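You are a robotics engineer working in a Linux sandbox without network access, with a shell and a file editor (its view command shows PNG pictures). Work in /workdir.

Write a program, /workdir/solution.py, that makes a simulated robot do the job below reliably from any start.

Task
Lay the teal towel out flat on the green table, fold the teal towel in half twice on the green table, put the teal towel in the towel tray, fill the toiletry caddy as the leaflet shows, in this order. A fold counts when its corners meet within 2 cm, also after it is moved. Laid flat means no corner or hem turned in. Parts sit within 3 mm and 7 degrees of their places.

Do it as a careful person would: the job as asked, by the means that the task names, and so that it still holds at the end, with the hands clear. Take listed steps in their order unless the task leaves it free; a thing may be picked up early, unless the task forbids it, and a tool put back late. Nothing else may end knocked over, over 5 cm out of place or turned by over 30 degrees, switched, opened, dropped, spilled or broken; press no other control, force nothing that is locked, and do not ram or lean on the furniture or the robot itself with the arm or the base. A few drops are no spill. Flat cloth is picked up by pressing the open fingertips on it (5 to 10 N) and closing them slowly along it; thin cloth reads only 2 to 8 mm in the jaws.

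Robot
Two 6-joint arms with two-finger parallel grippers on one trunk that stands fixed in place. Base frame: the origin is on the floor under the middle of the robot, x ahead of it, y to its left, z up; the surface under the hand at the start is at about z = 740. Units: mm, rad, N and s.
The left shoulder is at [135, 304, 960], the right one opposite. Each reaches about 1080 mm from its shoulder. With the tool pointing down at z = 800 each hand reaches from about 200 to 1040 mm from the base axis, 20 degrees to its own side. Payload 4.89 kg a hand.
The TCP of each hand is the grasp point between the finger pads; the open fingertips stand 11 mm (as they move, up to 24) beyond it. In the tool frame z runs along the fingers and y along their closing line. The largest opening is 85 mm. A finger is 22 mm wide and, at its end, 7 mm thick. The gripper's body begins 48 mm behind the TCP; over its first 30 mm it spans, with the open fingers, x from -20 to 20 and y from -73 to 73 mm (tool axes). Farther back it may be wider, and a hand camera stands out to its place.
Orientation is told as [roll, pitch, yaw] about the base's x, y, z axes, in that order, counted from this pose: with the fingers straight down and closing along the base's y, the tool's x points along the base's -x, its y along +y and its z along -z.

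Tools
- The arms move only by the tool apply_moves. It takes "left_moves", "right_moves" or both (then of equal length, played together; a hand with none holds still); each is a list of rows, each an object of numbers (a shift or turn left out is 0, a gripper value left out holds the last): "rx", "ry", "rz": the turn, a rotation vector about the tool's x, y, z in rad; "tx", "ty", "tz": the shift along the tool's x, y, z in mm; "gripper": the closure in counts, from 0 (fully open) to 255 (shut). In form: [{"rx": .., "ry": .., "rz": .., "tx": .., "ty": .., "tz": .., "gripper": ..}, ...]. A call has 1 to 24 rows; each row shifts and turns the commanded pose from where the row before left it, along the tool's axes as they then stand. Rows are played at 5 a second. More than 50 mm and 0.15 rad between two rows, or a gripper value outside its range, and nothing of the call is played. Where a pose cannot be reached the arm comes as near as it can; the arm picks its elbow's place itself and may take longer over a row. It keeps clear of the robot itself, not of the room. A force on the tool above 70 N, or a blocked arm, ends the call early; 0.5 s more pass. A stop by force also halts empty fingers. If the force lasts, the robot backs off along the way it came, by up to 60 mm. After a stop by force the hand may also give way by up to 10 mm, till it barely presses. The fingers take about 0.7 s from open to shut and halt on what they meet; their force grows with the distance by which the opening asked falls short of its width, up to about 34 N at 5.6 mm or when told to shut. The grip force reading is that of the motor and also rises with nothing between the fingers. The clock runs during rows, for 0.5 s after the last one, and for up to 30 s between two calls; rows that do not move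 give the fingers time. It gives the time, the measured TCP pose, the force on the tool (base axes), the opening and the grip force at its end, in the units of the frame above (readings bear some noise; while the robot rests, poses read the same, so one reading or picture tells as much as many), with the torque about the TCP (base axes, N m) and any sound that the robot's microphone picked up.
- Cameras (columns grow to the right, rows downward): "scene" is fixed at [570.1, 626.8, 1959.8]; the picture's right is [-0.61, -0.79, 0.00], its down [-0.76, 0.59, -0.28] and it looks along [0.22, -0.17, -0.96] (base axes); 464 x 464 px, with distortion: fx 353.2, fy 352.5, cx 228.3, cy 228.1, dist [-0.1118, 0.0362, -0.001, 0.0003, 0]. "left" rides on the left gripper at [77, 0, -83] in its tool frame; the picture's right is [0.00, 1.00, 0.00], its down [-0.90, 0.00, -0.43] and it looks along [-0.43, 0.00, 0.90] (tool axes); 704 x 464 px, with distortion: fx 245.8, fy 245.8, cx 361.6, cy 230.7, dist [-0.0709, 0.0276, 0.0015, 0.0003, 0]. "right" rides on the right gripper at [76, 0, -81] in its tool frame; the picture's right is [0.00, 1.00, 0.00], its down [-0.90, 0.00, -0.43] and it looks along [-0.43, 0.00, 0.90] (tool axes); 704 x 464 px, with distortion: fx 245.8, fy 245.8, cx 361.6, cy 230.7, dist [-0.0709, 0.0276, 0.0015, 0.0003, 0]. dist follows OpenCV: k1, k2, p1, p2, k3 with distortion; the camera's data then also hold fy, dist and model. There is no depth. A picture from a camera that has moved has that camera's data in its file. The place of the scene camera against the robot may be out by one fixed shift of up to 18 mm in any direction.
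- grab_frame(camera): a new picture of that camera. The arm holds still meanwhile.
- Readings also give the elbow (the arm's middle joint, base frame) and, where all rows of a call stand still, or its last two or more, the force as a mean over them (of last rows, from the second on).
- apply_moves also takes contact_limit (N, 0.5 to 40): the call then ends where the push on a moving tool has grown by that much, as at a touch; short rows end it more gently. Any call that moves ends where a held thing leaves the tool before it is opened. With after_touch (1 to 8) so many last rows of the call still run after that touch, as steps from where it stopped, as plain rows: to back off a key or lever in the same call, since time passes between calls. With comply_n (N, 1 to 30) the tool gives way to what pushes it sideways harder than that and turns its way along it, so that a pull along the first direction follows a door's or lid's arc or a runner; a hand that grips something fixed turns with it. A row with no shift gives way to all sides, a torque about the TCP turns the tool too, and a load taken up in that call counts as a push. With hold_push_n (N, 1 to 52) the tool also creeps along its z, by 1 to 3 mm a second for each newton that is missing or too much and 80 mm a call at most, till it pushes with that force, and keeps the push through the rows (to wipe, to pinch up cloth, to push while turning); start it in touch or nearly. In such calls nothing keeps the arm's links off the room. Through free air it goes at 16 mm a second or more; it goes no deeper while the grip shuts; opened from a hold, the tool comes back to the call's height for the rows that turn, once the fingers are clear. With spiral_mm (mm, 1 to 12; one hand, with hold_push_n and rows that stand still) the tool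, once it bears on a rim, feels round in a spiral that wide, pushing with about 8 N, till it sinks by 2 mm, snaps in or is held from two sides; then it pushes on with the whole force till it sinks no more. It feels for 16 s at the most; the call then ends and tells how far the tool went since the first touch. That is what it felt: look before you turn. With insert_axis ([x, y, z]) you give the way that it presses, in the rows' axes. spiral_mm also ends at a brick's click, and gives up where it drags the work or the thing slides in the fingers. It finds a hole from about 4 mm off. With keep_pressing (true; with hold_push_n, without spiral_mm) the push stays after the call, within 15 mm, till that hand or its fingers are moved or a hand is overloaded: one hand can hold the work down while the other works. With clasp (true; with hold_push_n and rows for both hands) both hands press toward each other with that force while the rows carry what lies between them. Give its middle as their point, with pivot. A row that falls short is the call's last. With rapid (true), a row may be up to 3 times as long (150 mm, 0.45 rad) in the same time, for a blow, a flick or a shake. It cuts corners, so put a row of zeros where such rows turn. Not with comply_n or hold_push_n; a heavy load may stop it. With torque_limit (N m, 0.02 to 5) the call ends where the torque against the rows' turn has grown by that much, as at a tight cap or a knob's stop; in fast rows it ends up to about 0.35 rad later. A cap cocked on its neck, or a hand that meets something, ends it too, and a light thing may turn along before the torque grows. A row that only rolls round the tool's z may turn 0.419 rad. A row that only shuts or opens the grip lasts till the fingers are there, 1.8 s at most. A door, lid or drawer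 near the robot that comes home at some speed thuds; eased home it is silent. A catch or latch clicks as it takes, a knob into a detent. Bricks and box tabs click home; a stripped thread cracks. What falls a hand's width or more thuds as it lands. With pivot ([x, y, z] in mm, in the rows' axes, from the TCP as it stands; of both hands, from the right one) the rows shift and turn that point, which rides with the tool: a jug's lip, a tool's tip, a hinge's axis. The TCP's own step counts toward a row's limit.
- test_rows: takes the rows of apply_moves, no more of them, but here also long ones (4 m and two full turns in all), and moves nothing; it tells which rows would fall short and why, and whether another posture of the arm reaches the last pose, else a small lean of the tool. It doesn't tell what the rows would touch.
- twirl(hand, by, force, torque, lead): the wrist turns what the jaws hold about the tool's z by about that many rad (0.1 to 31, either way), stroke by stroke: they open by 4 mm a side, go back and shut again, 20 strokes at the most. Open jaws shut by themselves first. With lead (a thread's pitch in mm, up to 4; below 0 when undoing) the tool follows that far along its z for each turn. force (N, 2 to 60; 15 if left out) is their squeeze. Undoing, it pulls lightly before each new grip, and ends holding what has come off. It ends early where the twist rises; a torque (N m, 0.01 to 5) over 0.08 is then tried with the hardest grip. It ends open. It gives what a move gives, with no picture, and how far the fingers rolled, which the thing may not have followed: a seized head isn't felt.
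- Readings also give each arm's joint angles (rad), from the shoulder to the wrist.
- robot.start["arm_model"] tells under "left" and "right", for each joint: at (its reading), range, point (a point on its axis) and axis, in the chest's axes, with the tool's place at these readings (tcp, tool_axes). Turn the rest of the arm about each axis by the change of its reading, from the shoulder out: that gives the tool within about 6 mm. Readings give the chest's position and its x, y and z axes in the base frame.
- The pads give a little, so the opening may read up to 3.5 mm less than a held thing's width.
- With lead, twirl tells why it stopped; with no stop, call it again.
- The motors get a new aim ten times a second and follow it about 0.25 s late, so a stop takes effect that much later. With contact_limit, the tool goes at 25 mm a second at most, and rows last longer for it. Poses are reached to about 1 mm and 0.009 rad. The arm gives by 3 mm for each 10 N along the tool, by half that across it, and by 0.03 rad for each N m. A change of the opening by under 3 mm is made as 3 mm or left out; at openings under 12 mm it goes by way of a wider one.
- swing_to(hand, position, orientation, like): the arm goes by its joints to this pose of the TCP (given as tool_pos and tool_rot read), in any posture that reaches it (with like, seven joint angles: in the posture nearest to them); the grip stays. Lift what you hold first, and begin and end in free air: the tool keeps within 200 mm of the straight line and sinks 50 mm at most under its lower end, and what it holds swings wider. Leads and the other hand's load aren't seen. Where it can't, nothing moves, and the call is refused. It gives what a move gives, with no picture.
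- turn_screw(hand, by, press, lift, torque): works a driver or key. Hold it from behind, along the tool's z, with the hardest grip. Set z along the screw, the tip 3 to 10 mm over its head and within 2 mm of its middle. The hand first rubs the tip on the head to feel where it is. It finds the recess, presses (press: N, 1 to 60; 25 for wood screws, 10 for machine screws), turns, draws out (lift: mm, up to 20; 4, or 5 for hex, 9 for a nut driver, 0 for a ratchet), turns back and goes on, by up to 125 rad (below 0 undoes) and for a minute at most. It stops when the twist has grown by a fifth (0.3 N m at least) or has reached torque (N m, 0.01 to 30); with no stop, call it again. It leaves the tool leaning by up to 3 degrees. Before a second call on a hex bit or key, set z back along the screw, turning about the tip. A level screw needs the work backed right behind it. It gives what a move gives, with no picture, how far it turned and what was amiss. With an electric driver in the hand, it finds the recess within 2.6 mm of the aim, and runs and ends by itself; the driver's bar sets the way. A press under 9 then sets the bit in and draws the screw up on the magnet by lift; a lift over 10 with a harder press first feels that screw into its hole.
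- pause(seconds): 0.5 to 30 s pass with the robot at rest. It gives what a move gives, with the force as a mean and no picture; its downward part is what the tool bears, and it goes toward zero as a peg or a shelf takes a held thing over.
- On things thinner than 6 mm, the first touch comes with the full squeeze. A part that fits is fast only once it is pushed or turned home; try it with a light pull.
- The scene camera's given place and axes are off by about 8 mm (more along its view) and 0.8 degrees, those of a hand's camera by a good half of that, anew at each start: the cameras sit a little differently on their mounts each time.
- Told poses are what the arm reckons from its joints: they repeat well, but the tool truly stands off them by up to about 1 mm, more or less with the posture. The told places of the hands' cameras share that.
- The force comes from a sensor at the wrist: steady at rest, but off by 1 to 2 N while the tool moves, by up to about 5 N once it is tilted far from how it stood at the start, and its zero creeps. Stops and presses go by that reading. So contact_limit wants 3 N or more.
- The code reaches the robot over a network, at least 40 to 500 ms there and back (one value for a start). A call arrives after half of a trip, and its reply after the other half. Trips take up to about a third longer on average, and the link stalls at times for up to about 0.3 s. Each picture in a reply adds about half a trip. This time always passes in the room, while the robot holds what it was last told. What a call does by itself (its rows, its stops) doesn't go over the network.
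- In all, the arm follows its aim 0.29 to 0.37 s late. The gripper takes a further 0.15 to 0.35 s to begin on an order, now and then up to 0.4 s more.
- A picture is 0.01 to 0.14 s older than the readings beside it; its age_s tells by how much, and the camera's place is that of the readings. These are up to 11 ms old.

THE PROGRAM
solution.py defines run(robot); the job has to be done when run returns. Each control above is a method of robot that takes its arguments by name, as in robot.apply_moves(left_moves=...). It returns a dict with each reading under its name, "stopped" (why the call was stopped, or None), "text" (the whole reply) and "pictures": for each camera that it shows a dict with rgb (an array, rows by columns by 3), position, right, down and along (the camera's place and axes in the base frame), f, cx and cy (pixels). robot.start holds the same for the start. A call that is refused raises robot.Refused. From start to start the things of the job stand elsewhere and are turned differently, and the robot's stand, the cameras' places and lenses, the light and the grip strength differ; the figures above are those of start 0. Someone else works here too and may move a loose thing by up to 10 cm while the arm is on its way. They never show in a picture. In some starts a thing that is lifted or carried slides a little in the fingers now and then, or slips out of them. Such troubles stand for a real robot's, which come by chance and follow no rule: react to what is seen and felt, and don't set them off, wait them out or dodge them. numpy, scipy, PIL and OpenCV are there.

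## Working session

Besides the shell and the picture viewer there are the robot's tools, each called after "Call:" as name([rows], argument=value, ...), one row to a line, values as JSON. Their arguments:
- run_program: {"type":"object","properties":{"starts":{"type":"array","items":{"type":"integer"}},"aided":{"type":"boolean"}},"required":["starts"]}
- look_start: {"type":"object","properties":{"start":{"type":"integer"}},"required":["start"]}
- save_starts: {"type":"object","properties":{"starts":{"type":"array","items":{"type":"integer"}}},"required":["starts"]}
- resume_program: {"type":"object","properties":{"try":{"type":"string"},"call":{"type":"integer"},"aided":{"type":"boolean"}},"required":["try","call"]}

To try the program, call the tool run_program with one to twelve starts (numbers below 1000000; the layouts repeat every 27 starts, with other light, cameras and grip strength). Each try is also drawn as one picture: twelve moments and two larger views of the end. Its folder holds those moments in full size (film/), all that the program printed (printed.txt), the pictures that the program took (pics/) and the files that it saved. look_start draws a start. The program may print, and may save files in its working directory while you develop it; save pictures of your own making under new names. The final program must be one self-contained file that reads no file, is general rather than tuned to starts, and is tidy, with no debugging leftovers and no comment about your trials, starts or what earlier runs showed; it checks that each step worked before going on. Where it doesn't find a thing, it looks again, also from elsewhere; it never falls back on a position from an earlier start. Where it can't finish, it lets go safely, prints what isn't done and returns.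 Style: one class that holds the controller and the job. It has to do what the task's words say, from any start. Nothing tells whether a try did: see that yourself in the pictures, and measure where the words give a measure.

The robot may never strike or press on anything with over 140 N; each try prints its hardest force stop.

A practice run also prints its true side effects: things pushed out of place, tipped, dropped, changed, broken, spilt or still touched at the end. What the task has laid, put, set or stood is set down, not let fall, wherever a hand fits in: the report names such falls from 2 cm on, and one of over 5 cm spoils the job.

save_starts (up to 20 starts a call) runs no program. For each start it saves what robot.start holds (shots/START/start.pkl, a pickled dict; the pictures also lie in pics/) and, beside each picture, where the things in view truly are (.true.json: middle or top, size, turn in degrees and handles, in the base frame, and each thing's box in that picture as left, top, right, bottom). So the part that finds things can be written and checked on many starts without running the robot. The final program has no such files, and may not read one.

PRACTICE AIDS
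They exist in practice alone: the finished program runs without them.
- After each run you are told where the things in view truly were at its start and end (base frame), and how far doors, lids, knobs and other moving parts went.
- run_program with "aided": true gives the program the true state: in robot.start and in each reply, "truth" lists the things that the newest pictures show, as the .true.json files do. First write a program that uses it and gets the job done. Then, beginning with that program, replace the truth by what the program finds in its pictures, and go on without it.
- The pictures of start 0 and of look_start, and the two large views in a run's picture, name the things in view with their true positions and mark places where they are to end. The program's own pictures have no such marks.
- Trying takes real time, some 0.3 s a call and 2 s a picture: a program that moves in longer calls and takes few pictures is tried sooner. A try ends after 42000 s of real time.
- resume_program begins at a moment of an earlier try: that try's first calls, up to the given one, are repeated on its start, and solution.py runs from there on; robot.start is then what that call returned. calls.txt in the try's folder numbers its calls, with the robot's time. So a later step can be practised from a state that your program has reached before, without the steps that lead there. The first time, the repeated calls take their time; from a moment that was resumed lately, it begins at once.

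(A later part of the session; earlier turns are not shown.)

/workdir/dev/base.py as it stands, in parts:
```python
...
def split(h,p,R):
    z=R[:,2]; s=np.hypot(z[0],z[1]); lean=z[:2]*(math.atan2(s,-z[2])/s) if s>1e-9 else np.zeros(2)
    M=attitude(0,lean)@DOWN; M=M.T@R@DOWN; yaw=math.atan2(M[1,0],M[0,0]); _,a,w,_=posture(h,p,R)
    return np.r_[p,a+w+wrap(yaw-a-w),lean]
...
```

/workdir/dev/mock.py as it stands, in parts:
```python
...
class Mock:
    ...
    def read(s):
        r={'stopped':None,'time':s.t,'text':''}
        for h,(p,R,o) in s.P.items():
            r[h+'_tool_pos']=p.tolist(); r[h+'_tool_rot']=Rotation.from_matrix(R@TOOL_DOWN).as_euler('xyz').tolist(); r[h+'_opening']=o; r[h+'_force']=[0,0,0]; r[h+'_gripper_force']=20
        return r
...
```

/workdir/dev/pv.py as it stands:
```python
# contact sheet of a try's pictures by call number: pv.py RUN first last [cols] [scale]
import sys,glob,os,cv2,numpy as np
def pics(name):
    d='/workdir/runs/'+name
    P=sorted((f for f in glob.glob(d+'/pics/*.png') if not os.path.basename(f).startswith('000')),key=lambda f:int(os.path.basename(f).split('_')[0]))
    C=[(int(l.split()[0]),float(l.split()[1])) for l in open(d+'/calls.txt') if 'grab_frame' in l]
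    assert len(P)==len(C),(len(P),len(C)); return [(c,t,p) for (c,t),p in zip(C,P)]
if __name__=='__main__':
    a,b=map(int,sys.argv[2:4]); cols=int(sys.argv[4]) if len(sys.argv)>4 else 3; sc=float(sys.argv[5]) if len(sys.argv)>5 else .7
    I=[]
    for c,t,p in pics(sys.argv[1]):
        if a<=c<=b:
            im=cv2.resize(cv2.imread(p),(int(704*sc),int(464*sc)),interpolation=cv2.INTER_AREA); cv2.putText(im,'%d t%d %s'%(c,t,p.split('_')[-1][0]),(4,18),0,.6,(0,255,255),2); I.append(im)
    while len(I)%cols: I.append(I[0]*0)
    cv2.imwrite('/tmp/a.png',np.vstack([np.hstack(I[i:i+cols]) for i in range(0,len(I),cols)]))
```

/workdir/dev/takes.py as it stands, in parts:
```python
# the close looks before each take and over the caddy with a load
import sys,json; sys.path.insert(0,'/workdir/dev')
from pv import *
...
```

```bash
cd /workdir && sed -n 200,595p src/30_towel.py
```

```text
            raise RuntimeError('the towel slipped from the fingers')
        if not arrived:
            raise RuntimeError('an arm was held up')

    def span(self):
        return norm(self.tip('left') - self.tip('right'))

    def tauten(self, hand, station):
        """Draw one hand toward its pose in a station till the cloth between the hands is taut; gives their distance."""
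        self.move({hand: station[hand]}, step=5, contact_limit=3.5)
        return self.span()

    def pinch(self, poses, opening=35, corner=None, heap=22, creep=0.0, forces=(7,)):
        """Pinch up cloth at poses, given by hand, whose fingertips are on the table, if a corner is still there.

        The forces are tried in turn; a light one takes only the top layer.
        """
        def lifted(height):
            return {hand: (position + (height + 11 * norm(axes[:2, 2])) * UP, axes) for hand, (position, axes) in poses.items()}

        if not self.move(lifted(130), opening=opening, rest=2):
            raise RuntimeError('an arm was held up')
        if corner is not None:
            self.corner_near([self.look()], corner, 9)
        closing = [{'gripper': round(count)} for count in (*np.linspace((85 - opening) * 3, 210, 5), 255)]
        for force in forces:
            self.move(lifted(heap + 8), step=30, opening=opening)
            for hand in poses:
                self.move({hand: lifted(-6)[hand]}, step=min(force + 1, 5), contact_limit=min(force + 1, 4), rest=0)
                if self.tip(hand)[2] > heap:
                    raise RuntimeError('the fingers met something other than the towel')
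            if creep:
                self.shift(poses, raised(creep * unit(self.heading), 0), hold_push_n=force)
            self.play({hand: closing + [{}] * 3 for hand in poses}, hold_push_n=force)
            if all(map(self.has_cloth, poses)):
                return
        raise RuntimeError('the fingers did not catch the towel')

    def let_go(self, hands, opening=45, lift=90):
        """Open the fingers a little, lift them off the cloth and open them fully, so that no fold stays caught in their joints."""
        self.set_fingers(hands, opening)
        self.shift(hands, lift * UP, step=25, rest=0)
        self.set_fingers(hands, 85)

    def put_down(self, tangled=None):
        """Lay whatever cloth the hands hold, or one of them is tangled in, along the free lane, and let go."""
        hands = [hand for hand in HANDS if self.has_cloth(hand) or hand == tangled]
        if all(self.tip(hand)[2] < 62 for hand in hands):
            hands = []
        for hand in HANDS:
            if hand not in hands:
                self.let_go([hand], lift=max(150 - self.tip(hand)[2], 0))
        if hands == ['right']:
            self.park('left')
        self.withdraw()
        if hands:
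            width = min(self.span(), 200) * (len(hands) - 1)
            u = self.flat_spot()[0] + (TOWEL_WIDTH - width) / 2
            u -= self.strain('right', (u, 140), 1030) * ('right' in hands)
            start, height = self.tip(hands[0])[1], self.tip(hands[0])[2]
            path = [self.square((u, v), (u + width, v), z)
                    for v, z in ((start, max(height, 200)), (110, 550), (120, 490), (320, 280), (400, 30))]
            self.move(*({hand: station[hand] for hand in hands} for station in path), step=25)
            self.let_go(hands)

    def end_grips(self, right, left, offset=0, height=0, lean=0.0):
        """The hands' poses for holding the two corners of the near end."""
        end = np.r_[right, bearing(left - right)]
        return self.square(*placed(end, [(INSET, 10), (norm(left - right) - INSET, 10)]) + (0, offset), height, -end[2], lean)

    def take_end(self, right, left):
        """Pinch up the two corners of the near end; gives the distance between the hands."""
        self.pinch(self.end_grips(right, left), corner=left)
        lean = norm(self.pose('right')[1][:2, 2])
        self.carry(self.end_grips(right, left, 25, 80, .2), self.end_grips(right, left, 10, 280, .2), step=35, rest=0)
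        return norm(left - right) - 2 * INSET + 8 * lean

    def drape(self, spot, width):
        """Hang the towel beyond the near edge and start drawing it over that edge toward a spot.

        Without a width between the hands, it is found by drawing them apart. Gives held(y, height):
        the hands' poses that keep the towel straight, y counted from the spot.
        """
        def held(y, height):
            grips = placed(spot, [(TOWEL_WIDTH - INSET - width, y + lead), (TOWEL_WIDTH - INSET, y)])
            return self.square(*grips, height, -spot[2])

        lead, edge = 0, -placed(spot, (TOWEL_WIDTH / 2, 0))[1]
        known, width = width, width or self.span()
        self.carry(held(edge - 85, 425), step=30, rest=2)
        if not known:
            width = 285
            width = self.tauten('right', held(edge - 85, 425)) - 6
        self.carry(*(held(edge + y, height) for y, height in ((-85, 300), (-45, 245), (15, 165), (215, 105))), step=30, rest=2)
        across = np.arange(TOWEL_WIDTH - 90, TOWEL_WIDTH + 60)
        points = placed(spot, np.stack(np.meshgrid(across, edge + np.arange(25, 45, 4)), -1))
        covered = share([self.look()], ['teal'], self.world(points, 10)).mean(0) > .5
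        if covered.any():
            lead = np.clip(width * (across[covered].max() - TOWEL_WIDTH) / 200, -45, 45)
        return held

    # ------------------------------------------------------------ laying the towel flat

    def free_end(self, shape):
        """The right and the left corner of a short edge that faces the robot within reach, if there is one.

        The right one is set in a little where the board leaves the hand no room.
        """
        ends = []
        for (right, left), inset in itertools.product(itertools.permutations(shape.corners, 2), (0, 6, 12)):
            edge = left.point - right.point
            end = right.point + inset * unit(bearing(edge)), left.point
            if (shape.area > .6 * TOWEL_WIDTH * TOWEL_LENGTH and -25 < norm(edge) - TOWEL_WIDTH < 15 and edge[0] > .85 * norm(edge)
                    and max(left.flaw, right.flaw) < 14 and (left.inward + right.inward)[1] > 1 and min(left.point[1], right.point[1]) > 1
                    and not self.strain('right', right.point, 1050) and not self.strain('left', left.point, 960)
                    and all(self.fits(pose, 0) for pose in self.end_grips(*end).values())):
                ends.append((left.flaw + right.flaw + inset, len(ends), end))
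        return min(ends)[2] if ends else None

    def spread(self, width=None):
        """Draw the towel that both hands hold by a short edge out over the table, and let go."""
        spot = self.flat_spot()
        if not width:
            spot[0] -= self.strain('right', placed(spot, (40, 386)), 1045)
        held = self.drape(spot, width)
        self.carry(held(340, 55), held(386, 12), step=25, rest=2)
        self.let_go(HANDS, 35)

    def first_grip(self, shape, skip):
        """A pose for pinching up a crumpled towel: inside a sharp corner if there is room, else well inside its rim."""
        rim = (shape.line + .45 * (shape.line.mean(0) - shape.line))[::20]
        points = [corner.point + 44 * corner.inward for corner in sorted(shape.corners, key=lambda corner: corner.flaw) if corner.flaw < 12]
        points += sorted(rim, key=lambda point: -norm(point - rim.mean(0)))
        points = [point for point in points if point[1] > 30 and cv2.pointPolygonTest(np.float32(shape.line), point.tolist(), True) > 16]
        poses = []
        for point in points:
            rolls = [0] + [PI / 2, -PI / 2, PI] * (not self.strain('left', point, 915))
            options = (outward('left', self.world(point), 0, roll) for roll in rolls if not self.strain('left', point, 1050))
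            poses += itertools.islice(filter(self.fits, options), 1)
        if poses:
            return poses[skip % len(poses)]
        return outward('left', self.world(min(points or rim, key=lambda point: norm(point - (0, 200)))))

    def find_tail(self, centre):
        """The lowest tip of the towel that hangs near a point in the air, from two level pictures; None if it is not seen."""
        ahead = raised(unit(azimuth('right', centre)), 0)
        aside = np.cross(UP, ahead)
        curtain = centre + grid(0, 200, 1.5) @ np.array([aside, UP])
        rays = []
        for side in (-80, 80):
            self.move({'right': outward('right', centre - 230 * ahead + side * aside - 60 * UP, 1.75, .35)}, opening=85, rest=5)
            view = self.look('right')
            rays.append([(view['position'], tip) for tip in lowest_tips(sample(view, view['tint'], curtain)[..., 0] < -.11, curtain)])
        crossings = [crossing(*pair) for pair in itertools.product(*rays)]
        return min(crossings, key=lambda found: found[0][2] + 5 * found[1] + .3 * norm((found[0] - centre)[:2]), default=[None])[0]

    def take_tail(self, hang):
        """Hang the towel from the left hand over a point and clamp its lowest tip, a corner, with the right.

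        The fingers miss a tip that faces them broadside, so the towel is turned between tries.
        """
        height = 400
        for attempt in range(4):
            self.carry({'left': outward('left', self.world(hang, 850), 0, attempt % 2 * PI / 2)}, step=30, rest=4)
            tail = self.find_tail(self.world(hang, height))
            if tail is None or tail[2] < self.table_z + 330:
                height = 900 - height
                continue
            position, axes = outward('right', tail + (2 + 4 * attempt) * UP, 1.85, .35)
            wanted = position + 22 * axes[:, 2]
            position = within_reach('right', wanted, axes)[0]
            self.shift(['left'], position - wanted, step=6, rest=3)
            self.move({'right': (position - 100 * axes[:, 2], axes)}, {'right': (position, axes)}, step=25)
            self.set_fingers(['right'], 0)
            if self.has_cloth('right'):
                return
            self.move({'right': (position - 140 * axes[:, 2] + 20 * UP, axes)}, opening=85, rest=0)
        raise RuntimeError("the towel's lowest corner was not caught")

    def open_out(self, shape, attempt):
        """Get hold of a diagonal and draw the two corners that hang below it onto the table; go on with one of them."""
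        self.pinch({'left': self.first_grip(shape, attempt)}, 45, heap=55, forces=(2, 4, 8)[min(attempt, 2):])
        end = np.array([self.flat_spot()[0] + 35, 360, -.35])
        hang = np.array([end[0] + 100, 200])
        hang[0] -= self.strain('right', hang, 1030)
        start = self.tip('left')[:2]
        self.carry(*({'left': outward('left', self.world(*station))}
                     for station in ((start, 130), ((start + hang) / 2, 480), (hang, 700))), step=35, rest=0)
        self.take_tail(hang)

        def held(back, height, width):
            return {'right': outward('right', self.world(placed(end, (0, -back)), height), .2),
                    'left': outward('left', self.world(placed(end, (width, -back)), height))}

        self.carry(held(250, 420, self.span() - 30), held(250, 380, self.span() - 30), step=25, rest=4)
        width = self.tauten('left', held(250, 380, 500)) - 12
        self.carry(*(held(back, height, width) for back, height in ((250, 370), (250, 290), (200, 230), (70, 115), (0, 55))), step=25)
        self.let_go(['left'])
        if width > 420:
            self.take_flap()
        else:
            self.let_go(['right'])

    def take_flap(self):
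        """With the left hand, take the corner that shares a short edge with the right hand's; then spread the towel."""
        right = self.tip('right')[:2]
        shape = trace(share(self.overview(right + (95, -255), 300, 40), ['teal'], self.world(MAP, 3)) > .55)
        corners = [corner for corner in (shape.corners if shape else [])
                   if corner.flaw < 14 and 140 < norm(corner.point - right) < 295 and (right - corner.point)[1] > 100]
        if not corners:
            return self.let_go(['right'])
        corner = min(corners, key=lambda corner: corner.point[0] + 5 * corner.flaw)
        turn = bearing(corner.inward) - PI / 4
        left = corner.point + turned((10, INSET), turn)
        grip = self.square(right, left, 0, PI / 2 - turn)['left']
        if not self.fits(grip, 3):
            raise RuntimeError('there is no room for taking the corner')
        self.pinch({'left': grip})
        width = min(self.span(), 225)

        def held(offset, height, back):
            return {'right': outward('right', self.world(right + offset, height), .3),
                    'left': self.square(right, right + offset + width * unit(-back), height, back)['left']}

        self.carry({'left': self.square(right, left, 70, PI / 2 - turn)['left'], 'right': self.pose('right')},
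                   held((20, -10), 200, .42 * PI), held((25, -70), 380, .2 * PI), held((20, -220), 460, 0), step=30, rest=0)
        self.spread()

    # ------------------------------------------------------------ folding

    def lower_edge(self, expected, within, layers):
        """The corner toward u of the edge that lies on the table, and that edge's turn, as a spot."""
        corner, shape = self.corner_near([self.look()], expected[:2], within, layers)
        offsets = turned(shape.line - corner.point, -expected[2])
        edge = shape.line[(offsets[:, 0] < -10) & (offsets[:, 0] > -200) & (np.abs(offsets[:, 1]) < 20)]
        if len(edge) < 10:
            raise RuntimeError("the towel's lower edge does not lie straight")
        return np.r_[corner.point, wrap(bearing(cv2.fitLine(np.float32(edge), cv2.DIST_WELSCH, 1, .01, .01).ravel()), PI)]

    def allowances(self, edge, spot):
        """How far the right and the left hand aim off in the first fold, for cloth that hangs askew, twisted or long.

        The upper layer is also set a little toward u: it has the longer way round the second fold.
        """
        right, left = (turned(self.tip(hand)[:2] - edge[:2], -edge[2]) for hand in ('right', 'left'))
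        twist = np.clip(60 * (edge[2] - spot[2]), -3, 6)
        x = .15 * (right[0] + left[0] + TOWEL_WIDTH) + twist - 9
        y = 1.2 if self.strain('right', spot[:2], 960) else -2
        return np.array([(x - 4, y - .23 * (right[1] - 199)), (x, y - .23 * (left[1] - 209) - twist)])

    def fold_across(self, end):
        """First fold: take the near corners, draw the towel over the table's edge and bring them back onto its far end."""
        spot = self.fold_spot()
        width = self.take_end(*end)
        held = self.drape(spot, width)
        for more in (0, 35):
            self.carry(held(285 + more, 200), held(250 + more, 175), held(215 + more, 165), step=25, rest=2)
            edge = self.lower_edge(np.r_[placed(spot, (TOWEL_WIDTH, 0)), spot[2]], 60, 1)
            if edge[1] > 5:
                break
        grips = self.allowances(edge, spot) - [(width, 0), (0, 0)]
        self.carry(*(self.square(*placed(edge, grips + (0, y)), height, -edge[2])
                     for y, height in ((211, 159), (137, 149), (80, 106), (45, 64), (26, 24))), step=20, rest=2)
        self.let_go(HANDS)
        return placed(edge, (-TOWEL_WIDTH / 2, TOWEL_LENGTH / 4))

    def slide(self, point, offset, opening=70):
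        """Press lightly on something low at a point of the table, and slide it by an offset."""
        tip = self.world(point)
        yaw = self.heading + PI / 2 + PI * (not self.can_turn_to(tip[:2], self.heading + PI / 2))
        self.go(*aim('left', tip + 110 * UP, yaw, 0), opening=opening, rest=0)
        self.go(*aim('left', tip + 38 * UP, yaw, 0), step=25)
        self.go(*aim('left', tip - 12 * UP, yaw, 0), step=4, contact_limit=3.5, rest=0)
        self.shift(['left'], self.world(offset) - self.world((0, 0)), step=12, hold_push_n=3, rest=2)
        self.shift(['left'], 90 * UP, step=25, rest=0)

    def sideways(self, point, height, degrees, lean, opening=0):
        """The left hand pointing along a direction of the table, one finger under the other, the lower one's tip at a point."""
        toward = self.heading - math.radians(degrees)
        axes = attitude(toward + PI / 2, lean * unit(toward))
        return {'left': (self.world(point, height) - axes @ (0, -math.copysign(opening / 2, axes[2, 1]), fingertip(opening)), axes)}

    def clamp(self, point, degrees, lean, run):
        """Clamp cloth that overhangs the table. The lower finger comes from below and stays still, so as not to rub it."""
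        start = point - run * unit(math.radians(degrees))
        under = [self.sideways(point - (0, short), height, degrees, lean, 85) for short, height in ((8, -32), (0, -16), (0, -3))]
        if not (self.move(self.sideways(start, 110, degrees, .9, 85), self.sideways(start, -32, degrees, 1.2, 85), opening=85)
                and self.move(*under, step=5, contact_limit=15)):
            self.shift(['left'], self.world((0, -30)) - self.world((0, 0)), step=10)
            raise RuntimeError('an arm was held up')
        for opening in (68, 48, 28, 0):
            self.move(self.sideways(point, 0, degrees, lean, max(opening, 8)), opening=opening)

    def take_side(self, shape):
        """Take the side edge of the once folded towel.

        A pinch would shift the loose corners against each other, so they are slid over the table's edge and clamped.
        """
        near, far, other, _ = (corner.point for corner in self.rectangle(shape))
        hem = shape.line[np.abs(shape.line[:, 0] - near[0] - 25) < 20, 1].min()
        offsets = np.array([(u, -OVERHANG - hem) for u in range(-30, 60, 2)])
        offset = offsets[(self.ease_of_side_grip(far + offsets + (12, -33)) - np.abs(offsets[:, 0]) / 5).argmax()]
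        self.slide((near + other) / 2 + (0, 65), offset)
        corner, shape = self.corner_near(self.overview(far + offset + (50, -110), 270, 30), far + offset, 30, 2)
        side = shape.line[(np.abs(shape.line[:, 0] - corner.point[0]) < 40) & (np.abs(shape.line[:, 1] - 20) < 15)].mean(0)
        spot = np.r_[corner.point, bearing(corner.point - side) - PI / 2]
        back = (spot[1] + 4) / math.cos(spot[2]) + 22 * math.tan(spot[2])
        if not 12 < far[1] - hem - back < 34:
            raise RuntimeError('the towel did not slide as far as it should')
        grip = placed(spot, (22, -back))
        degrees = next(degrees for degrees in range(85, 180)
                       if self.strain('left', grip - 266 * unit(math.radians(degrees)), NEAREST_WRIST))
        self.clamp(grip, degrees, 1.33, 34)
        pose = outward('right', self.world(placed(spot, (12, -33)), 6), .22, PI / 2 - .1)
        self.pinch({'right': pose}, 40, creep=5 * (norm(pose[1][:2, 2]) > .25))
        if self.opening('left') < 4 or self.opening('right') < 5:
            raise RuntimeError('the fingers caught only one layer')

    def fold_along(self, shape):
        """Second fold: take the side edge, turn the towel in the air, draw it over the table's edge and fold it."""
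        u = self.lane_edge(215) + 36
        u -= self.strain('right', (u + 30, 90), 1060)
        self.take_side(shape)
        right = self.tip('right')[:2]
        width = self.span() - 3

        def held(at, height, back=0.0, degrees=140, lean=.7, nearer=0, lower=0):
            left = at + turned((math.sqrt(width ** 2 - nearer ** 2 - lower ** 2), -nearer), -back)
            return {'right': self.square(at, left, height, back, .3)['right'], **self.sideways(left, height - lower, degrees, lean)}

        clear = right[0] + 75 - self.strain('right', right + (75, 0), 1045)
        self.carry(held(right + (30, 0), 70, PI / 2, 88, 1.15), step=20, rest=0)
        self.carry(held((clear, right[1]), 200, .45 * PI, 97, 1.0), held((clear, right[1] - 40), 305, .3 * PI, 120, .9),
                   held((u, -45), 310, 0, 150, .9, lower=20), step=30, rest=4)
        self.carry(*(held((u, v), height, nearer=nearer, lower=20 - nearer)
                     for v, height, nearer in ((-45, 230, 0), (45, 215, 2), (115, 195, 5), (255, 120, 14), (200, 112, 12))),
                   held((u, 158), 110, 0, 148, .75, 10, 6), step=22, rest=2)
        spot = np.array([u + width + 20, 48, 0])
        for within, arc in ((60, [(110, 104, 148, .75, 8), (70, 79, 155, .8, 9), (46, 53, 162, .85, 10)]), (28, [(29.5, 32, 165, .85, 12)])):
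            spot += (self.lower_edge(spot, within, 2) - spot) * (1, 1, .5)
            self.carry(*(held(placed(spot, (-20.5 - width, y)), height, -spot[2], degrees, lean, nearer)
                         for y, height, degrees, lean, nearer in arc), step=20, rest=2)
        self.set_fingers(['left'], 30)
        self.shift(['left'], -60 * self.pose('left')[1][:, 2] - 12 * UP, step=15, rest=0)
        self.let_go(HANDS)
        return placed(spot, (-TOWEL_LENGTH / 4, TOWEL_WIDTH / 4))

    # ------------------------------------------------------------ into the tray

    def find_tray(self):
        """The tray's middle and its turn, counted so that its short side runs about along u; None if it is not seen."""
        colours = set(PALETTE) - {'table', 'grey'}
        for centre in ((300, 210), (380, 210), (300, 120), (300, 320)):
            views = self.overview(np.array(centre), 380)
            low, high = (share(views, colours, self.world(MAP, height)) > .5 for height in (0, TRAY_HEIGHT))
            patch = largest(ndimage.binary_opening(low & high & (MAP[..., 0] > 0) & (np.abs(MAP[..., 1] - 250) < 246), iterations=3))
            if patch.any():
                middle, sides, degrees = cv2.minAreaRect(MAP[patch].astype(np.float32))
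                if norm(np.sort(sides) - TRAY_INSIDE - 12) < 20:
                    return np.r_[middle, wrap(math.radians(degrees + 90 * (sides[0] > sides[1])), PI)]
        return None

    def take_stack(self, shape, degrees):
        """Slide the folded towel's loose corners over the table's edge, clamp them from a direction and lift the towel."""
        corner = self.rectangle(shape)[2].point
        self.slide(corner + (-95, 65), (0, -39 - corner[1]))
        corner = self.corner_near(self.overview(corner * (1, 0) + (-40, 0), 240, 30), (corner[0], -36), 50, 2)[0].point
        if not -50 < corner[1] < -27:
            raise RuntimeError('the towel did not slide as far as it should')
        grip = np.array([corner[0] - 32, -2.5 + 11 * math.cos(math.radians(degrees))])
        self.clamp(grip, degrees, 1.2, 55)
        self.carry(*(self.sideways(grip + ahead * unit(2.4), height, degrees, 1.2)
                     for ahead, height in ((5, 40), (25, 90), (65, 165), (80, 245))), step=20)

    def put_in_tray(self, shape):
        """Lay the folded towel into the tray, on a curve that draws first its long and then its short edge straight."""
        tray = self.find_tray()
        if tray is None:
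            raise RuntimeError('the towel tray was not found')

        def held(x, y, height, lean=1.2, back=0, opening=0):
            point = placed(tray, (x - 88, y - 122) + (54 - back) * unit(math.radians(slant)))
            return self.sideways(point, height, math.degrees(tray[2]) + slant, lean, opening)

        for slant in range(58, 34, -2):
            if (posture('left', *held(47, 149, 200)['left'])[0] < MAX_STRETCH
                    or tray[2] + math.radians(slant) < self.heading - azimuth('left', self.world(tray[:2])) + .15):
                break
        self.take_stack(shape, 90 + slant)
        self.carry(held(3, 64, 235), held(3, 64, 228), step=30, rest=6)
        self.carry(*(held(*station) for station in (
            (24, 106, 228), (45, 149, 224), (47, 149, 195), (57, 124, 160), (67, 95, 130), (71, 63, 103),
            (58, 34, 78), (31, 12, 58, 1.1), (0, 0, 44, 1.05))), step=49, rest=2)
        for release in ((40, 1.05, 0, 40), (26, .85, 8, 45), (16, .6, 18, 50), (18, .4, 40, 60), (26, .3, 52, 60), (110, .3, 58, 60)):
            self.move(held(0, 0, *release), opening=release[3], step=14)
        return tray[:2]
```

```bash
cd /workdir && cat src/40_caddy.py src/90_run.py
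```

```text
    # ------------------------------------------------------------ finding toiletries

    def resting_heights(self, part, cells, anywhere):
        """The heights that a part may rest at, each with how likely that is in each cell."""
        on_caddy = outside(turned(cells - self.caddy[:2], -self.caddy[3]), CADDY_SIZE) < 0
        heights = [(self.table_z, ~on_caddy), (self.table_z + BOARD_HEIGHT, ~on_caddy)]
        if anywhere:
            heights += [(self.caddy[2], on_caddy), (self.seated_pose(part)[2] - part.height, norm(cells - self.place_of(part)) < 4)]
            heights += [(self.seated_pose(other)[2], norm(cells - self.place_of(other)) < other.top[-1] / 2)
                        for other in self.uppermost() if not {part, other} & TALL]
            heights += [(self.caddy[2] + rise, .5) for rise in range(-10, 0 if part in TALL else 50, 10)]
        return heights

    def find_part(self, views, part, centre, half, anywhere=False, least=.15):
        """A loose part's top as x, y, z, yaw and whether it lies on its side; None if nothing has the least merit.

        It is sought on the table and the board, or anywhere that it may have fallen.
        """
        pitch = 2.0 if half > 60 else 1.0
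        cells = grid(centre, half, pitch)
        filled_to = np.where(np.abs(self.on_table(cells)[..., 1] - 260) < 260, 0, np.inf)
        for other in sorted(self.seated, key=PARTS.index):
            filled_to[norm(cells - self.place_of(other)) < other.top[-1] / 2 + 12] = self.seated_pose(other)[2] + 5
        shapes = [(part.height, part.top, False)] + [(BOTTLE_WIDTH / 2 + BULGE, (BOTTLE_BODY, BOTTLE_WIDTH), True)] * (part in BOTTLES)
        candidates = []
        for (foot, likelihood), (height, size, lying) in itertools.product(self.resting_heights(part, cells, anywhere), shapes):
            score, yaws = match(self.part_area(views, part, raised(cells, foot + height), lying), size, pitch)
            score *= likelihood * (foot + height > filled_to)
            for _ in range(2):
                cell = np.unravel_index(score.argmax(), score.shape)
                candidates.append((score[cell], np.r_[cells[cell], foot + height, yaws[cell]], size, lying))
                score[norm(cells - cells[cell]) < 25] = 0
        best = least, None
        for score, guess, size, lying in sorted(candidates, key=lambda candidate: -candidate[0]):
            if score > best[0]:
                fitted, agreement = fit_outline(views, flat_model(*outline(size)), guess, (4, 4, .15, .1), (pitch + .7, 1.5, 1),
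                                                far_side=not lying)
                merit = score * agreement / (1 + ((fitted[2] - guess[2]) / (8 if anywhere else 4)) ** 2)
                if merit > best[0] and (anywhere or agreement > .4):
                    best = merit, (np.r_[fitted[:2], guess[2], fitted[3]], lying)
        return best[1]

    @staticmethod
    def part_area(views, part, points, lying):
        """How much a level grid of points looks like the top of a part; views in which glare whitens them count less."""
        pitch = points[0, 1, 0] - points[0, 0, 0]
        if part in BOTTLES and not lying:
            shoulder = cv2.GaussianBlur(share(views, [part.colour], points - 20 * UP), (0, 0), 10 / pitch)
            return share(views, ['white'], points) * np.minimum(5 * shoulder, 1)
        area = share(views, [part.colour], points) / (1 - .9 * share(views, {'white'} - {part.colour}, points))
        if lying or part.colour == 'terracotta':
            area = cv2.morphologyEx(area, cv2.MORPH_CLOSE, cv2.getStructuringElement(cv2.MORPH_ELLIPSE, (int(36 / pitch) | 1,) * 2))
        return area

    def place_of(self, part):
        return self.caddy[:2] + turned(part.place, self.caddy[3])

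    def seated_pose(self, part):
        return np.r_[self.place_of(part), self.caddy[2] - POCKET_DEPTH + part.seat + part.height, self.caddy[3]]

    def survey(self, attempt=0):
        """Look over the board from three sides and note where the loose parts are; later attempts look wider and aslant."""
        self.rise()
        views = [self.look_at(self.world(self.board + np.multiply(offset, 1 + attempt / 2)), 320, turn, .4 * (attempt % 2))
                 for offset, turn in (((0, -100), -1.2), ((0, -60), .3), ((-40, 0), 1.9), ((110, -20), 1.0))[:3 + (attempt > 0)]]
        self.track_caddy(views)
        found = {part: self.find_part(views, part, self.world(self.board)[:2], 330) for part in PARTS if part not in self.seated}
        self.last_seen = {part: found[part] for part in found if found[part]}
        return views

    def rise(self, height=150):
        climb = self.table_z + height - self.pose('left')[0][2]
        if climb > 0:
            self.shift(['left'], climb * UP, rest=0)

    def circle(self, xy, count, height=150, lean=0.0):
        """Pictures with the open hand over one point, at evenly spread turns of the wrist; a lean gets round glare."""
        self.rise(height)
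        position = raised(xy, self.table_z + height)
        first = math.copysign(PI - PI / count, posture('left', *self.pose('left'))[2])
        views = []
        for yaw in posture('left', position, TOOL_DOWN)[1] + np.linspace(first, -first, count):
            self.go(position - raised(200 * lean * unit(yaw), 0), attitude(yaw, lean * unit(yaw)), opening=85, rest=2)
            views.append(self.look())
        self.forget_moved(views)
        return views

    def forget_moved(self, views):
        """Forget the tall parts whose places are in view without them."""
        for part, (at, _) in list(self.last_seen.items()):
            body = raised(grid(at[:2], 21, 3), at[2] - 20)
            if part in TALL and share(views, PALETTE, body).mean() > .8 and share(views, [part.colour], body).mean() < .03:
                del self.last_seen[part]

    def inspect(self, part):
        """Find a part and look at it from all round; gives its pose, whether it lies, and the views."""
        found, lost = self.last_seen.pop(part, None), False
        for attempt, least in enumerate((.15, .15, .15, .15, .07, .07, .07)):
            if not found and attempt % 3 == 1:
                found, lost = self.find_part(self.circle(self.caddy[:2], 4, 190), part, self.caddy[:2], 200, True, least), True
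            if not found:
                found, lost = self.find_part(self.survey(attempt % 5), part, self.world(self.board)[:2], 330 + 40 * attempt, True, least), True
            if found:
                expected = found[0][:2]
                views = self.circle(expected, 4 if part in BOTTLES else 3, lean=.25 * (attempt % 2))
                found = self.find_part(views, part, expected, 50, lost, least)
                if found and norm(found[0][:2] - expected) < 15:
                    self.last_seen[part] = found
                    return (*found, views)
        raise RuntimeError(f'the {part.name} was not found')

    def is_perched(self, part, pose):
        """Whether a part rests on something higher than the board."""
        return pose[2] - part.height > self.table_z + BOARD_HEIGHT + 5

    def with_lean(self, part, pose, views):
        """A standing part's pose together with its lean; it may rest half on something."""
        upright = np.r_[pose, 0, 0]
        best = upright, max(fit_outline(views, top_model(part), upright, (4, 4, .15, .1, .001, .001), (1.5, 1), far_side=True)[1], .65)
        for lean in [(0, 0), *.4 * unit(np.arange(6) * PI / 3)] * (part not in BOTTLES):
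            fitted, agreement = fit_outline(views, top_model(part), np.r_[pose, lean], (4, 4, 5, .15, .4, .4), (3, 3, 2, 1.5, 1), far_side=True)
            propped = abs(fitted[2] - pose[2]) > 2.5 or len(part.top) == 2 and self.is_perched(part, pose)
            if propped and agreement > best[1] + .02 and .15 < norm(fitted[4:]) < .8:
                best = fitted, agreement
        return best[0]

    @staticmethod
    def label_facing(part, pose, views):
        """The bearing of the pale label on a standing bottle."""
        around = np.radians(np.arange(360))
        heights = pose[2] - part.height + np.r_[24:42:2, 12:18:2, 48:54:2]
        surface = raised(np.tile(pose[:2] + BOTTLE_WIDTH / 2 * unit(around), (len(heights), 1, 1)), heights[:, None])
        pale, weights = [], []
        for view in views:
            tint = sample(view, view['tint'], surface)[..., :2]
            pale.append(norm(tint[:9].mean(0) - tint[9:].mean(0)))
            weights.append(np.maximum(np.cos(around - bearing(view['position'] - pose[:3])) - .45, 1e-3) ** 2 * np.isfinite(pale[-1]))
        pale = (np.nan_to_num(pale) * weights).sum(0) / (np.sum(weights, 0) + 1e-9)
        beyond = np.abs(wrap(around[:, None] - around)) - LABEL_HALF_ANGLE
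        return around[(-np.sign(beyond) * (np.exp(-(beyond / .15) ** 2) + .1) @ pale).argmax()]

    # ------------------------------------------------------------ handling toiletries

    def gaps(self, part, points):
        """For each thing on the board other than a part: its top, and how far points lie beside it."""
        things = [(self.caddy, CADDY_SIZE)] + [(self.seated_pose(other), other.foot or other.top) for other in self.seated]
        things += [(at + (0, 0, BOTTLE_WIDTH / 2 - BULGE, 0), (90, BOTTLE_WIDTH)) if lying else (at, other.foot or other.top)
                   for other, (at, lying) in self.last_seen.items() if other is not part]
        return [(at[2], outside(turned(points - at[:2], -at[3]), size)) for at, size in things]

    def gap_to_others(self, part, points, height):
        """The least gap between points and the things other than a part that reach over a height."""
        return min([gap.min() for top, gap in self.gaps(part, points) if top > height] + [200])

    def free_place(self, part):
        """A clear place on the near part of the table, to stand a part on."""
        places = [(u, v) for u in range(-140, 0, 20) for v in (100, 150)]
        return self.world(max(places, key=lambda place: min(
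            self.room(np.array(place)), self.gap_to_others(part, self.world([place])[:, :2], 0), 100) - place[1] / 10))[:2]

    def choose_yaws(self, part, pose, facing):
        """The room for the fingers, the tool's yaw for taking a part, and its yaw against the caddy for setting it down."""
        fingers = np.array([(x, y * (part.top[0] / 2 + 15)) for x in (-11, 0, 11) for y in (-1, 1)])
        plans = []
        for pick in (pose[3] + np.array([PI / 2, -PI / 2]) if len(part.top) == 2 else np.arange(0, 2 * PI, PI / 12)):
            room = min(self.gap_to_others(part, pose[:2] + turned(fingers, pick), pose[2] - part.hold - 3), 12)
            if facing is None:
                puts = [PI / 2, -PI / 2] + [PI / 2 - .3, PI / 2 + .3] * (len(part.top) == 1)
            else:
                puts = [pick - facing - PI / 2]
            for put in puts:
                if self.can_turn_to(pose[:2], pick) and self.can_turn_to(self.place_of(part), self.caddy[3] + put):
                    plans.append((room - abs(wrap(put - PI / 2)) - .2 * abs(wrap(self.caddy[3] + put - pick)), room, pick, put))
        return max(plans)[1:]

    def settle(self, point, axes, drop):
        """Bring the point that lies a drop below the TCP to a place, as nearly as the arm can."""
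        for _ in range(3):
            self.go(point - drop * axes[:, 2], axes, step=20, rest=2)
            position, now = self.pose('left')
            if norm((point - position - drop * now[:, 2])[:2]) < .35:
                break

    def take(self, part, pose, yaw):
        """Grip a standing part by its top; False if it has moved meanwhile or is not held."""
        axes, width = attitude(yaw, pose[4:]), part.top[0]
        self.go(raised(pose[:2], self.pose('left')[0][2]), axes, opening=width + 14, rest=0)
        self.settle(pose[:3] - 14 * axes[:, 2], axes, fingertip(width))
        views = [self.look()]
        self.forget_moved(views)
        again, agreement = fit_outline(views, top_model(part), pose, (4, 4, .1, .1, .001, .001), (2, 1.2), far_side=True)
        if agreement < .35 or norm(again[:2] - pose[:2]) > 2.5:
            return False
        if not self.shift(['left'], (14 + part.hold) * axes[:, 2], step=5, contact_limit=6):
            return False
        self.set_fingers(['left'], width - 5)
        return self.holds(width)

    def holds(self, width):
        return width - 4 < self.opening('left') < width + 3 and self.reading['left_gripper_force'] > 5

    def release(self, width):
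        self.set_fingers(['left'], min(width + 9, 85))
        self.shift(['left'], -22 * self.pose('left')[1][:, 2], step=8, rest=0)

    def bring(self, part, drop, xy, yaw):
        """Carry a held part to a point, round the tall things and low over the others; False if it is lost on the way."""
        start, goal = (coordinates('left', *pose)[:4] for pose in (self.pose('left'), (raised(xy, 900), attitude(yaw))))
        along = np.linspace(0, 1, 40)[:, None]
        ways = start[:2] + along * (goal - start)[:2] + np.sin(PI * along) * grid(0, 210, 30).reshape(-1, 1, 2)
        yaws = start[3] + along * (goal - start)[3]
        body = np.vstack([raised(outline((part.foot or part.top)[::-1], 16)[0], 0),
                          [(x, side * (part.top[0] / 2 + out), part.height - part.hold + up)
                           for x in (-11, 11) for side in (-1, 1) for out, up in ((9, 0), (30, 25))]])
        points = ways[:, :, None] + body[:, :1] * unit(yaws) + body[:, 1:2] * unit(yaws + PI / 2)
        floor = self.table_z + (OVER_LOW_PARTS if TALL <= {part, *self.seated, *self.last_seen} else OVER_ALL_PARTS)
        feet = np.max([np.where(gap < 9, top + 10 - body[:, 2], 0).max(2) for top, gap in self.gaps(part, points)], 0)
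        feet = ndimage.maximum_filter1d(np.maximum(feet, floor), 7)
        astray = np.maximum(outside(self.on_table(ways) - (-240, 240), (480, 360)), 5 * (distance('left', ways) - 890)).clip(0)
        steps = norm(np.gradient(ways, axis=1))
        best = (steps * (feet - floor + 12 + astray)).sum(1).argmin()
        progress = np.maximum(steps[best] / 16, abs(goal[3] - start[3]) / len(along) / .13).cumsum() // 1
        needed = (np.diff(progress[:-1], prepend=-1, append=-1) != 0) | (np.gradient(feet[best]) != 0)
        stations = []
        for position, turn in zip(raised(ways[best], feet[best] + drop)[needed], yaws[needed, 0]):
            swing = posture('left', position, TOOL_DOWN)[1]
            stations.append({'left': (position, attitude(np.clip(turn, swing - MAX_WRIST, swing + MAX_WRIST)))})
        return self.move(stations[0], step=15) and self.move(*stations, step=25, rest=2) and self.holds(part.top[0])

    def seat(self, part, axes, drop, offset):
        """Lower a held part into its place; True if it went all the way.

        Feeling round shakes the caddy, so it is kept for a part that a straight push does not bring in.
        """
        floor = self.caddy[2] - POCKET_DEPTH + part.seat

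        def short():
            return self.pose('left')[0][2] - drop - floor > 3

        self.settle(raised(self.place_of(part), floor + 16) - offset * axes[:, 0], axes, drop)
        self.shift(['left'], -18 * UP, step=2, contact_limit=4)
        for search in ({}, {'spiral_mm': 3}):
            if short() and self.holds(part.top[0]):
                self.play({'left': [{}] * 5}, hold_push_n=8, **search)
        return not short()

    def nudge(self, part, pose):
        """Slide a low part to where the fingers have more room beside it, without pushing it off the board."""
        rim = pose[:2] + turned(outline(part.top)[0], pose[3])
        on_board = pose[2] > self.table_z + part.height + BOARD_HEIGHT / 2

        def merit(offset):
            gaps = [self.gap_to_others(part, rim + way * offset, 0) for way in (.3, .6, 1)]
            overhang = on_board * max(self.room(self.on_table(rim + offset)).max(), 0)
            return 3 * min(*gaps, 0) + min(gaps[-1], 25) + self.choose_yaws(part, pose + np.r_[offset, 0, 0], None)[0] - 3 * overhang

        offset = max((length * unit(way) for length in (25, 40) for way in np.arange(0, 2 * PI, PI / 12)), key=merit)
        self.slide(self.on_table(pose), self.on_table(pose[:2] + offset) - self.on_table(pose), 8)
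        self.last_seen[part] = pose + np.r_[offset, 0, 0], False

    def put_in(self, part, attempt):
        """One try at moving a part to its place in the caddy; what does not go in is stood on the table."""
        self.track_caddy(self.circle(self.place_of(part), 2))
        pose, lying, views = self.inspect(part)
        if distance('left', pose) > 980:
            raise RuntimeError(f'the {part.name} is out of reach')
        if lying:
            return self.stand_up(part, pose, views)
        if part is SOAP and (np.abs(pose - self.seated_pose(part))[:3] < (2.5, 2.5, 8)).all():
            return self.seated.add(part)
        room, pick, put = self.choose_yaws(part, pose, self.label_facing(part, pose, views) if part in BOTTLES else None)
        if part not in TALL and not self.is_perched(part, pose) and (room < 1.5 and attempt % 3 < 2 or attempt == 4):
            return self.nudge(part, pose)
        pose, width, put = self.with_lean(part, pose, views), part.top[0], self.caddy[3] + put
        del self.last_seen[part]
        if not self.take(part, pose, pick):
            return self.release(width + 7)
        offset, _, drop = (pose[:3] - self.pose('left')[0]) @ attitude(pick, pose[4:]) + (0, 0, part.height)
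        if (self.bring(part, drop, self.place_of(part), put) and (attempt > 2 or self.caddy_is_below(part))
                and self.seat(part, attitude(put), drop, offset)):
            self.seated.add(part)
            return self.release(width)
        place = self.free_place(part)
        if self.holds(width) and self.bring(part, drop, place, pick):
            print(f'Trying again: the {part.name} did not go in.')
            self.set_down(place, attitude(pick), drop * UP)
            self.last_seen[part] = np.r_[place, self.table_z + part.height, pose[3]], False
        else:
            print(f'Trying again: the {part.name} slipped from the fingers.')
            self.last_seen = {}
        self.release(width + 7)

    def caddy_is_below(self, load):
        return self.fit_caddy([self.look(load=load)], self.caddy, (1, 1, 1, .01), (2, 1.2))[1] > .33

    def set_down(self, xy, axes, over_foot):
        """Stand the held part on the table below it; over_foot leads from its foot to the TCP."""
        self.go(raised(xy, self.table_z + 14) + over_foot, axes, step=25)
        self.shift(['left'], -20 * UP, step=2, contact_limit=3.5)

    def grip_across(self, part, middle, cap):
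        """The opening and the tool's axes for taking a lying bottle: narrower and rolled aside where room or reach is short."""
        def room(grip):
            opening, axes = grip
            flanks = [(x, side * (opening / 2 + out), z) for x in (-15, 15) for side in (-1, 1)
                      for out, z in ((8, 0), (14, -17), (25, -32), (36, -47))]
            gaps = [self.gap_to_others(part, point[None, :2], point[2] - 4) for point in middle + flanks @ axes.T]
            return min(*gaps, MAX_STRETCH - posture('left', middle, axes)[0], 2)

        return max(((opening, attitude(cap + PI, turned((-.15, roll), cap)))
                    for opening, roll in ((56, 0), (48, 0), (41, 0), (41, .2), (41, -.2))), key=room)

    def stand_up(self, part, pose, views):
        """Take a lying bottle across its body and stand it on the table, the hand level and beyond the table's edge."""
        del self.last_seen[part]
        ends = [grid(pose[:2] + side * (BOTTLE_BODY / 2 + 8) * unit(pose[3]), 5, 1) for side in (1, -1)]
        cap = pose[3] + PI * np.argmax([share(views, ['white'], raised(end, pose[2])).mean() for end in ends])
        middle = pose[:3] + raised(8 * unit(cap), -BULGE)
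        cap += next(aside for aside in (0, .1, -.1, .2, -.2, .3, -.3) if self.can_turn_to(pose[:2], cap + aside + PI))
        opening, axes = self.grip_across(part, middle, cap)
        self.go(middle - 110 * axes[:, 2], axes, opening=opening, rest=2)
        self.go(middle - 15 * axes[:, 2], axes, step=5, contact_limit=6)
        if norm(self.pose('left')[0] - middle) < 20:
            self.set_fingers(['left'], BOTTLE_WIDTH - 5)
            self.rise(170)
        if not self.holds(BOTTLE_WIDTH):
            print(f'Trying again: the fingers do not hold the lying {part.name}.')
            return self.release(opening - 9)
        place, toward = self.free_place(part), self.heading - PI / 2
        self.go(raised(place, self.table_z + 170), attitude(toward + PI), step=30, rest=0)
        axes = attitude(toward + PI, (PI / 2 - .15) * unit(toward))
        over_foot = (BOTTLE_BODY / 2 + 8) * UP - 15 * axes[:, 2]
        self.go(raised(place, self.table_z + 110) + over_foot, axes, step=25, rest=0)
        self.set_down(place, axes, over_foot)
        self.release(47)
        self.move({'left': (raised(place - 60 * unit(toward), self.table_z + 130), axes)},
                  {'left': (raised(place, self.table_z + 170), attitude(toward + PI))}, step=25, rest=0)
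        self.last_seen[part] = np.r_[place, self.table_z + part.height, 0], False

    # ------------------------------------------------------------ the caddy's part of the job

    def find_seated(self, part, views):
        """The x, y, z, yaw of a part's top if it is to be seen in its place, else None."""
        expected = self.seated_pose(part)
        fitted, agreement = fit_outline(views, flat_model(*outline(part.top)), expected, (4, 4, 1, .1), (2, 1.2), far_side=True)
        if agreement < .3 or norm(fitted[:2] - expected[:2]) > 4 or abs(fitted[2] - expected[2]) > 5:
            return None
        return np.r_[fitted[:2], expected[2], fitted[3]]

    def face_label(self, part):
        """Look at a seated bottle's label and turn the bottle till it faces the caddy's front."""
        for _ in range(4):
            views = self.circle(self.place_of(part), 4)
            self.track_caddy(views)
            pose = self.find_seated(part, views)
            askew = 0 if pose is None else wrap(self.caddy[3] - PI / 2 - self.label_facing(part, pose, views))
            if abs(askew) < .06:
                return
            askew = np.clip(askew, -.8, .8)
            yaw = self.caddy[3] + PI / 2
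            yaw += PI * (not all(self.can_turn_to(pose[:2], yaw + turn) for turn in np.linspace(-askew, askew, 5) / 2))
            if self.take(part, np.r_[pose, 0, 0], yaw - askew / 2):
                self.go(self.pose('left')[0] + 2 * UP, attitude(yaw + askew / 2), rest=2)
                self.shift(['left'], -2 * UP)
            self.release(part.top[0])

    def misplaced(self):
        """The parts that are not to be seen in their places; the pot is judged by its lid, the dish by its soap."""
        views = self.circle(self.caddy[:2], 4, 190)
        self.track_caddy(views)
        return {part for part in self.uppermost() if self.find_seated(part, views) is None}

    def do_caddy(self):
        """Put the parts in, in the leaflet's order, till all are seen in their places."""
        self.park('right')
        self.survey()
        for _ in range(3):
            for part in (part for part in PARTS if part not in self.seated):
                for attempt in range(8):
                    if part not in self.seated:
                        self.put_in(part, attempt)
                if part not in self.seated:
                    raise RuntimeError(f'the {part.name} did not go into its place')
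                if part in BOTTLES:
                    self.face_label(part)
            self.seated -= self.misplaced()
            if len(self.seated) == len(PARTS):
                return
        raise RuntimeError('not all toiletries are in their places')

    # ------------------------------------------------------------ the whole job

    def get_bearings(self):
        self.board = self.find_board(self.find_table())
        self.calibrate('right')
        self.park('right')
        self.calibrate('left')
        self.find_edge()
        self.survey()

    def clear_away(self):
        """Set down what the hands still hold and take them back."""
        if self.heading is not None and any(map(self.has_cloth, HANDS)):
            self.put_down()
        elif self.reading['left_gripper_force'] > 5 and self.opening('left') < 62:
            self.shift(['left'], (self.table_z - self.pose('left')[0][2]) * UP, step=5, contact_limit=4)
            self.release(self.opening('left'))
        for hand in HANDS:
            self.park(hand)

    def work(self):
        steps = [('finding the table and the caddy', self.get_bearings),
                 ('laying out, folding and putting away the towel', self.do_towel),
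                 ('filling the caddy', self.do_caddy)]
        try:
            while steps:
                steps[0][1]()
                steps.pop(0)
        except Exception as failure:
            print(f'Stopped: {failure}. Not done:', '; '.join(name for name, _ in steps))
        self.clear_away()


def run(robot):
    Housekeeper(robot).work()
```

```bash
cd /workdir && cat > /tmp/sel.py <<'E'
import sys; sys.path.insert(0,'/workdir/dev')
from pv import *
def sel(name,calls,cols=4,sc=.55,out='/tmp/a.png'):
    I=[]
    for c,t,p in pics(name):
        if c in calls:
            im=cv2.resize(cv2.imread(p),(int(704*sc),int(464*sc)),interpolation=cv2.INTER_AREA); cv2.putText(im,'%d t%d %s'%(c,t,p.split('_')[-1][0]),(4,18),0,.6,(0,255,255),2); I.append(im)
    while len(I)%cols: I.append(I[0]*0)
    cv2.imwrite(out,np.vstack([np.hstack(I[i:i+cols]) for i in range(0,len(I),cols)]))
E
python3 - <<'E'
exec(open('/tmp/sel.py').read())
sel('061_start405',[36,40,75,93,114,142,205,233,257,275,313,341,403,431,459,483,501,520,541,569],4,.6)
E
```

```text
(no output)
```

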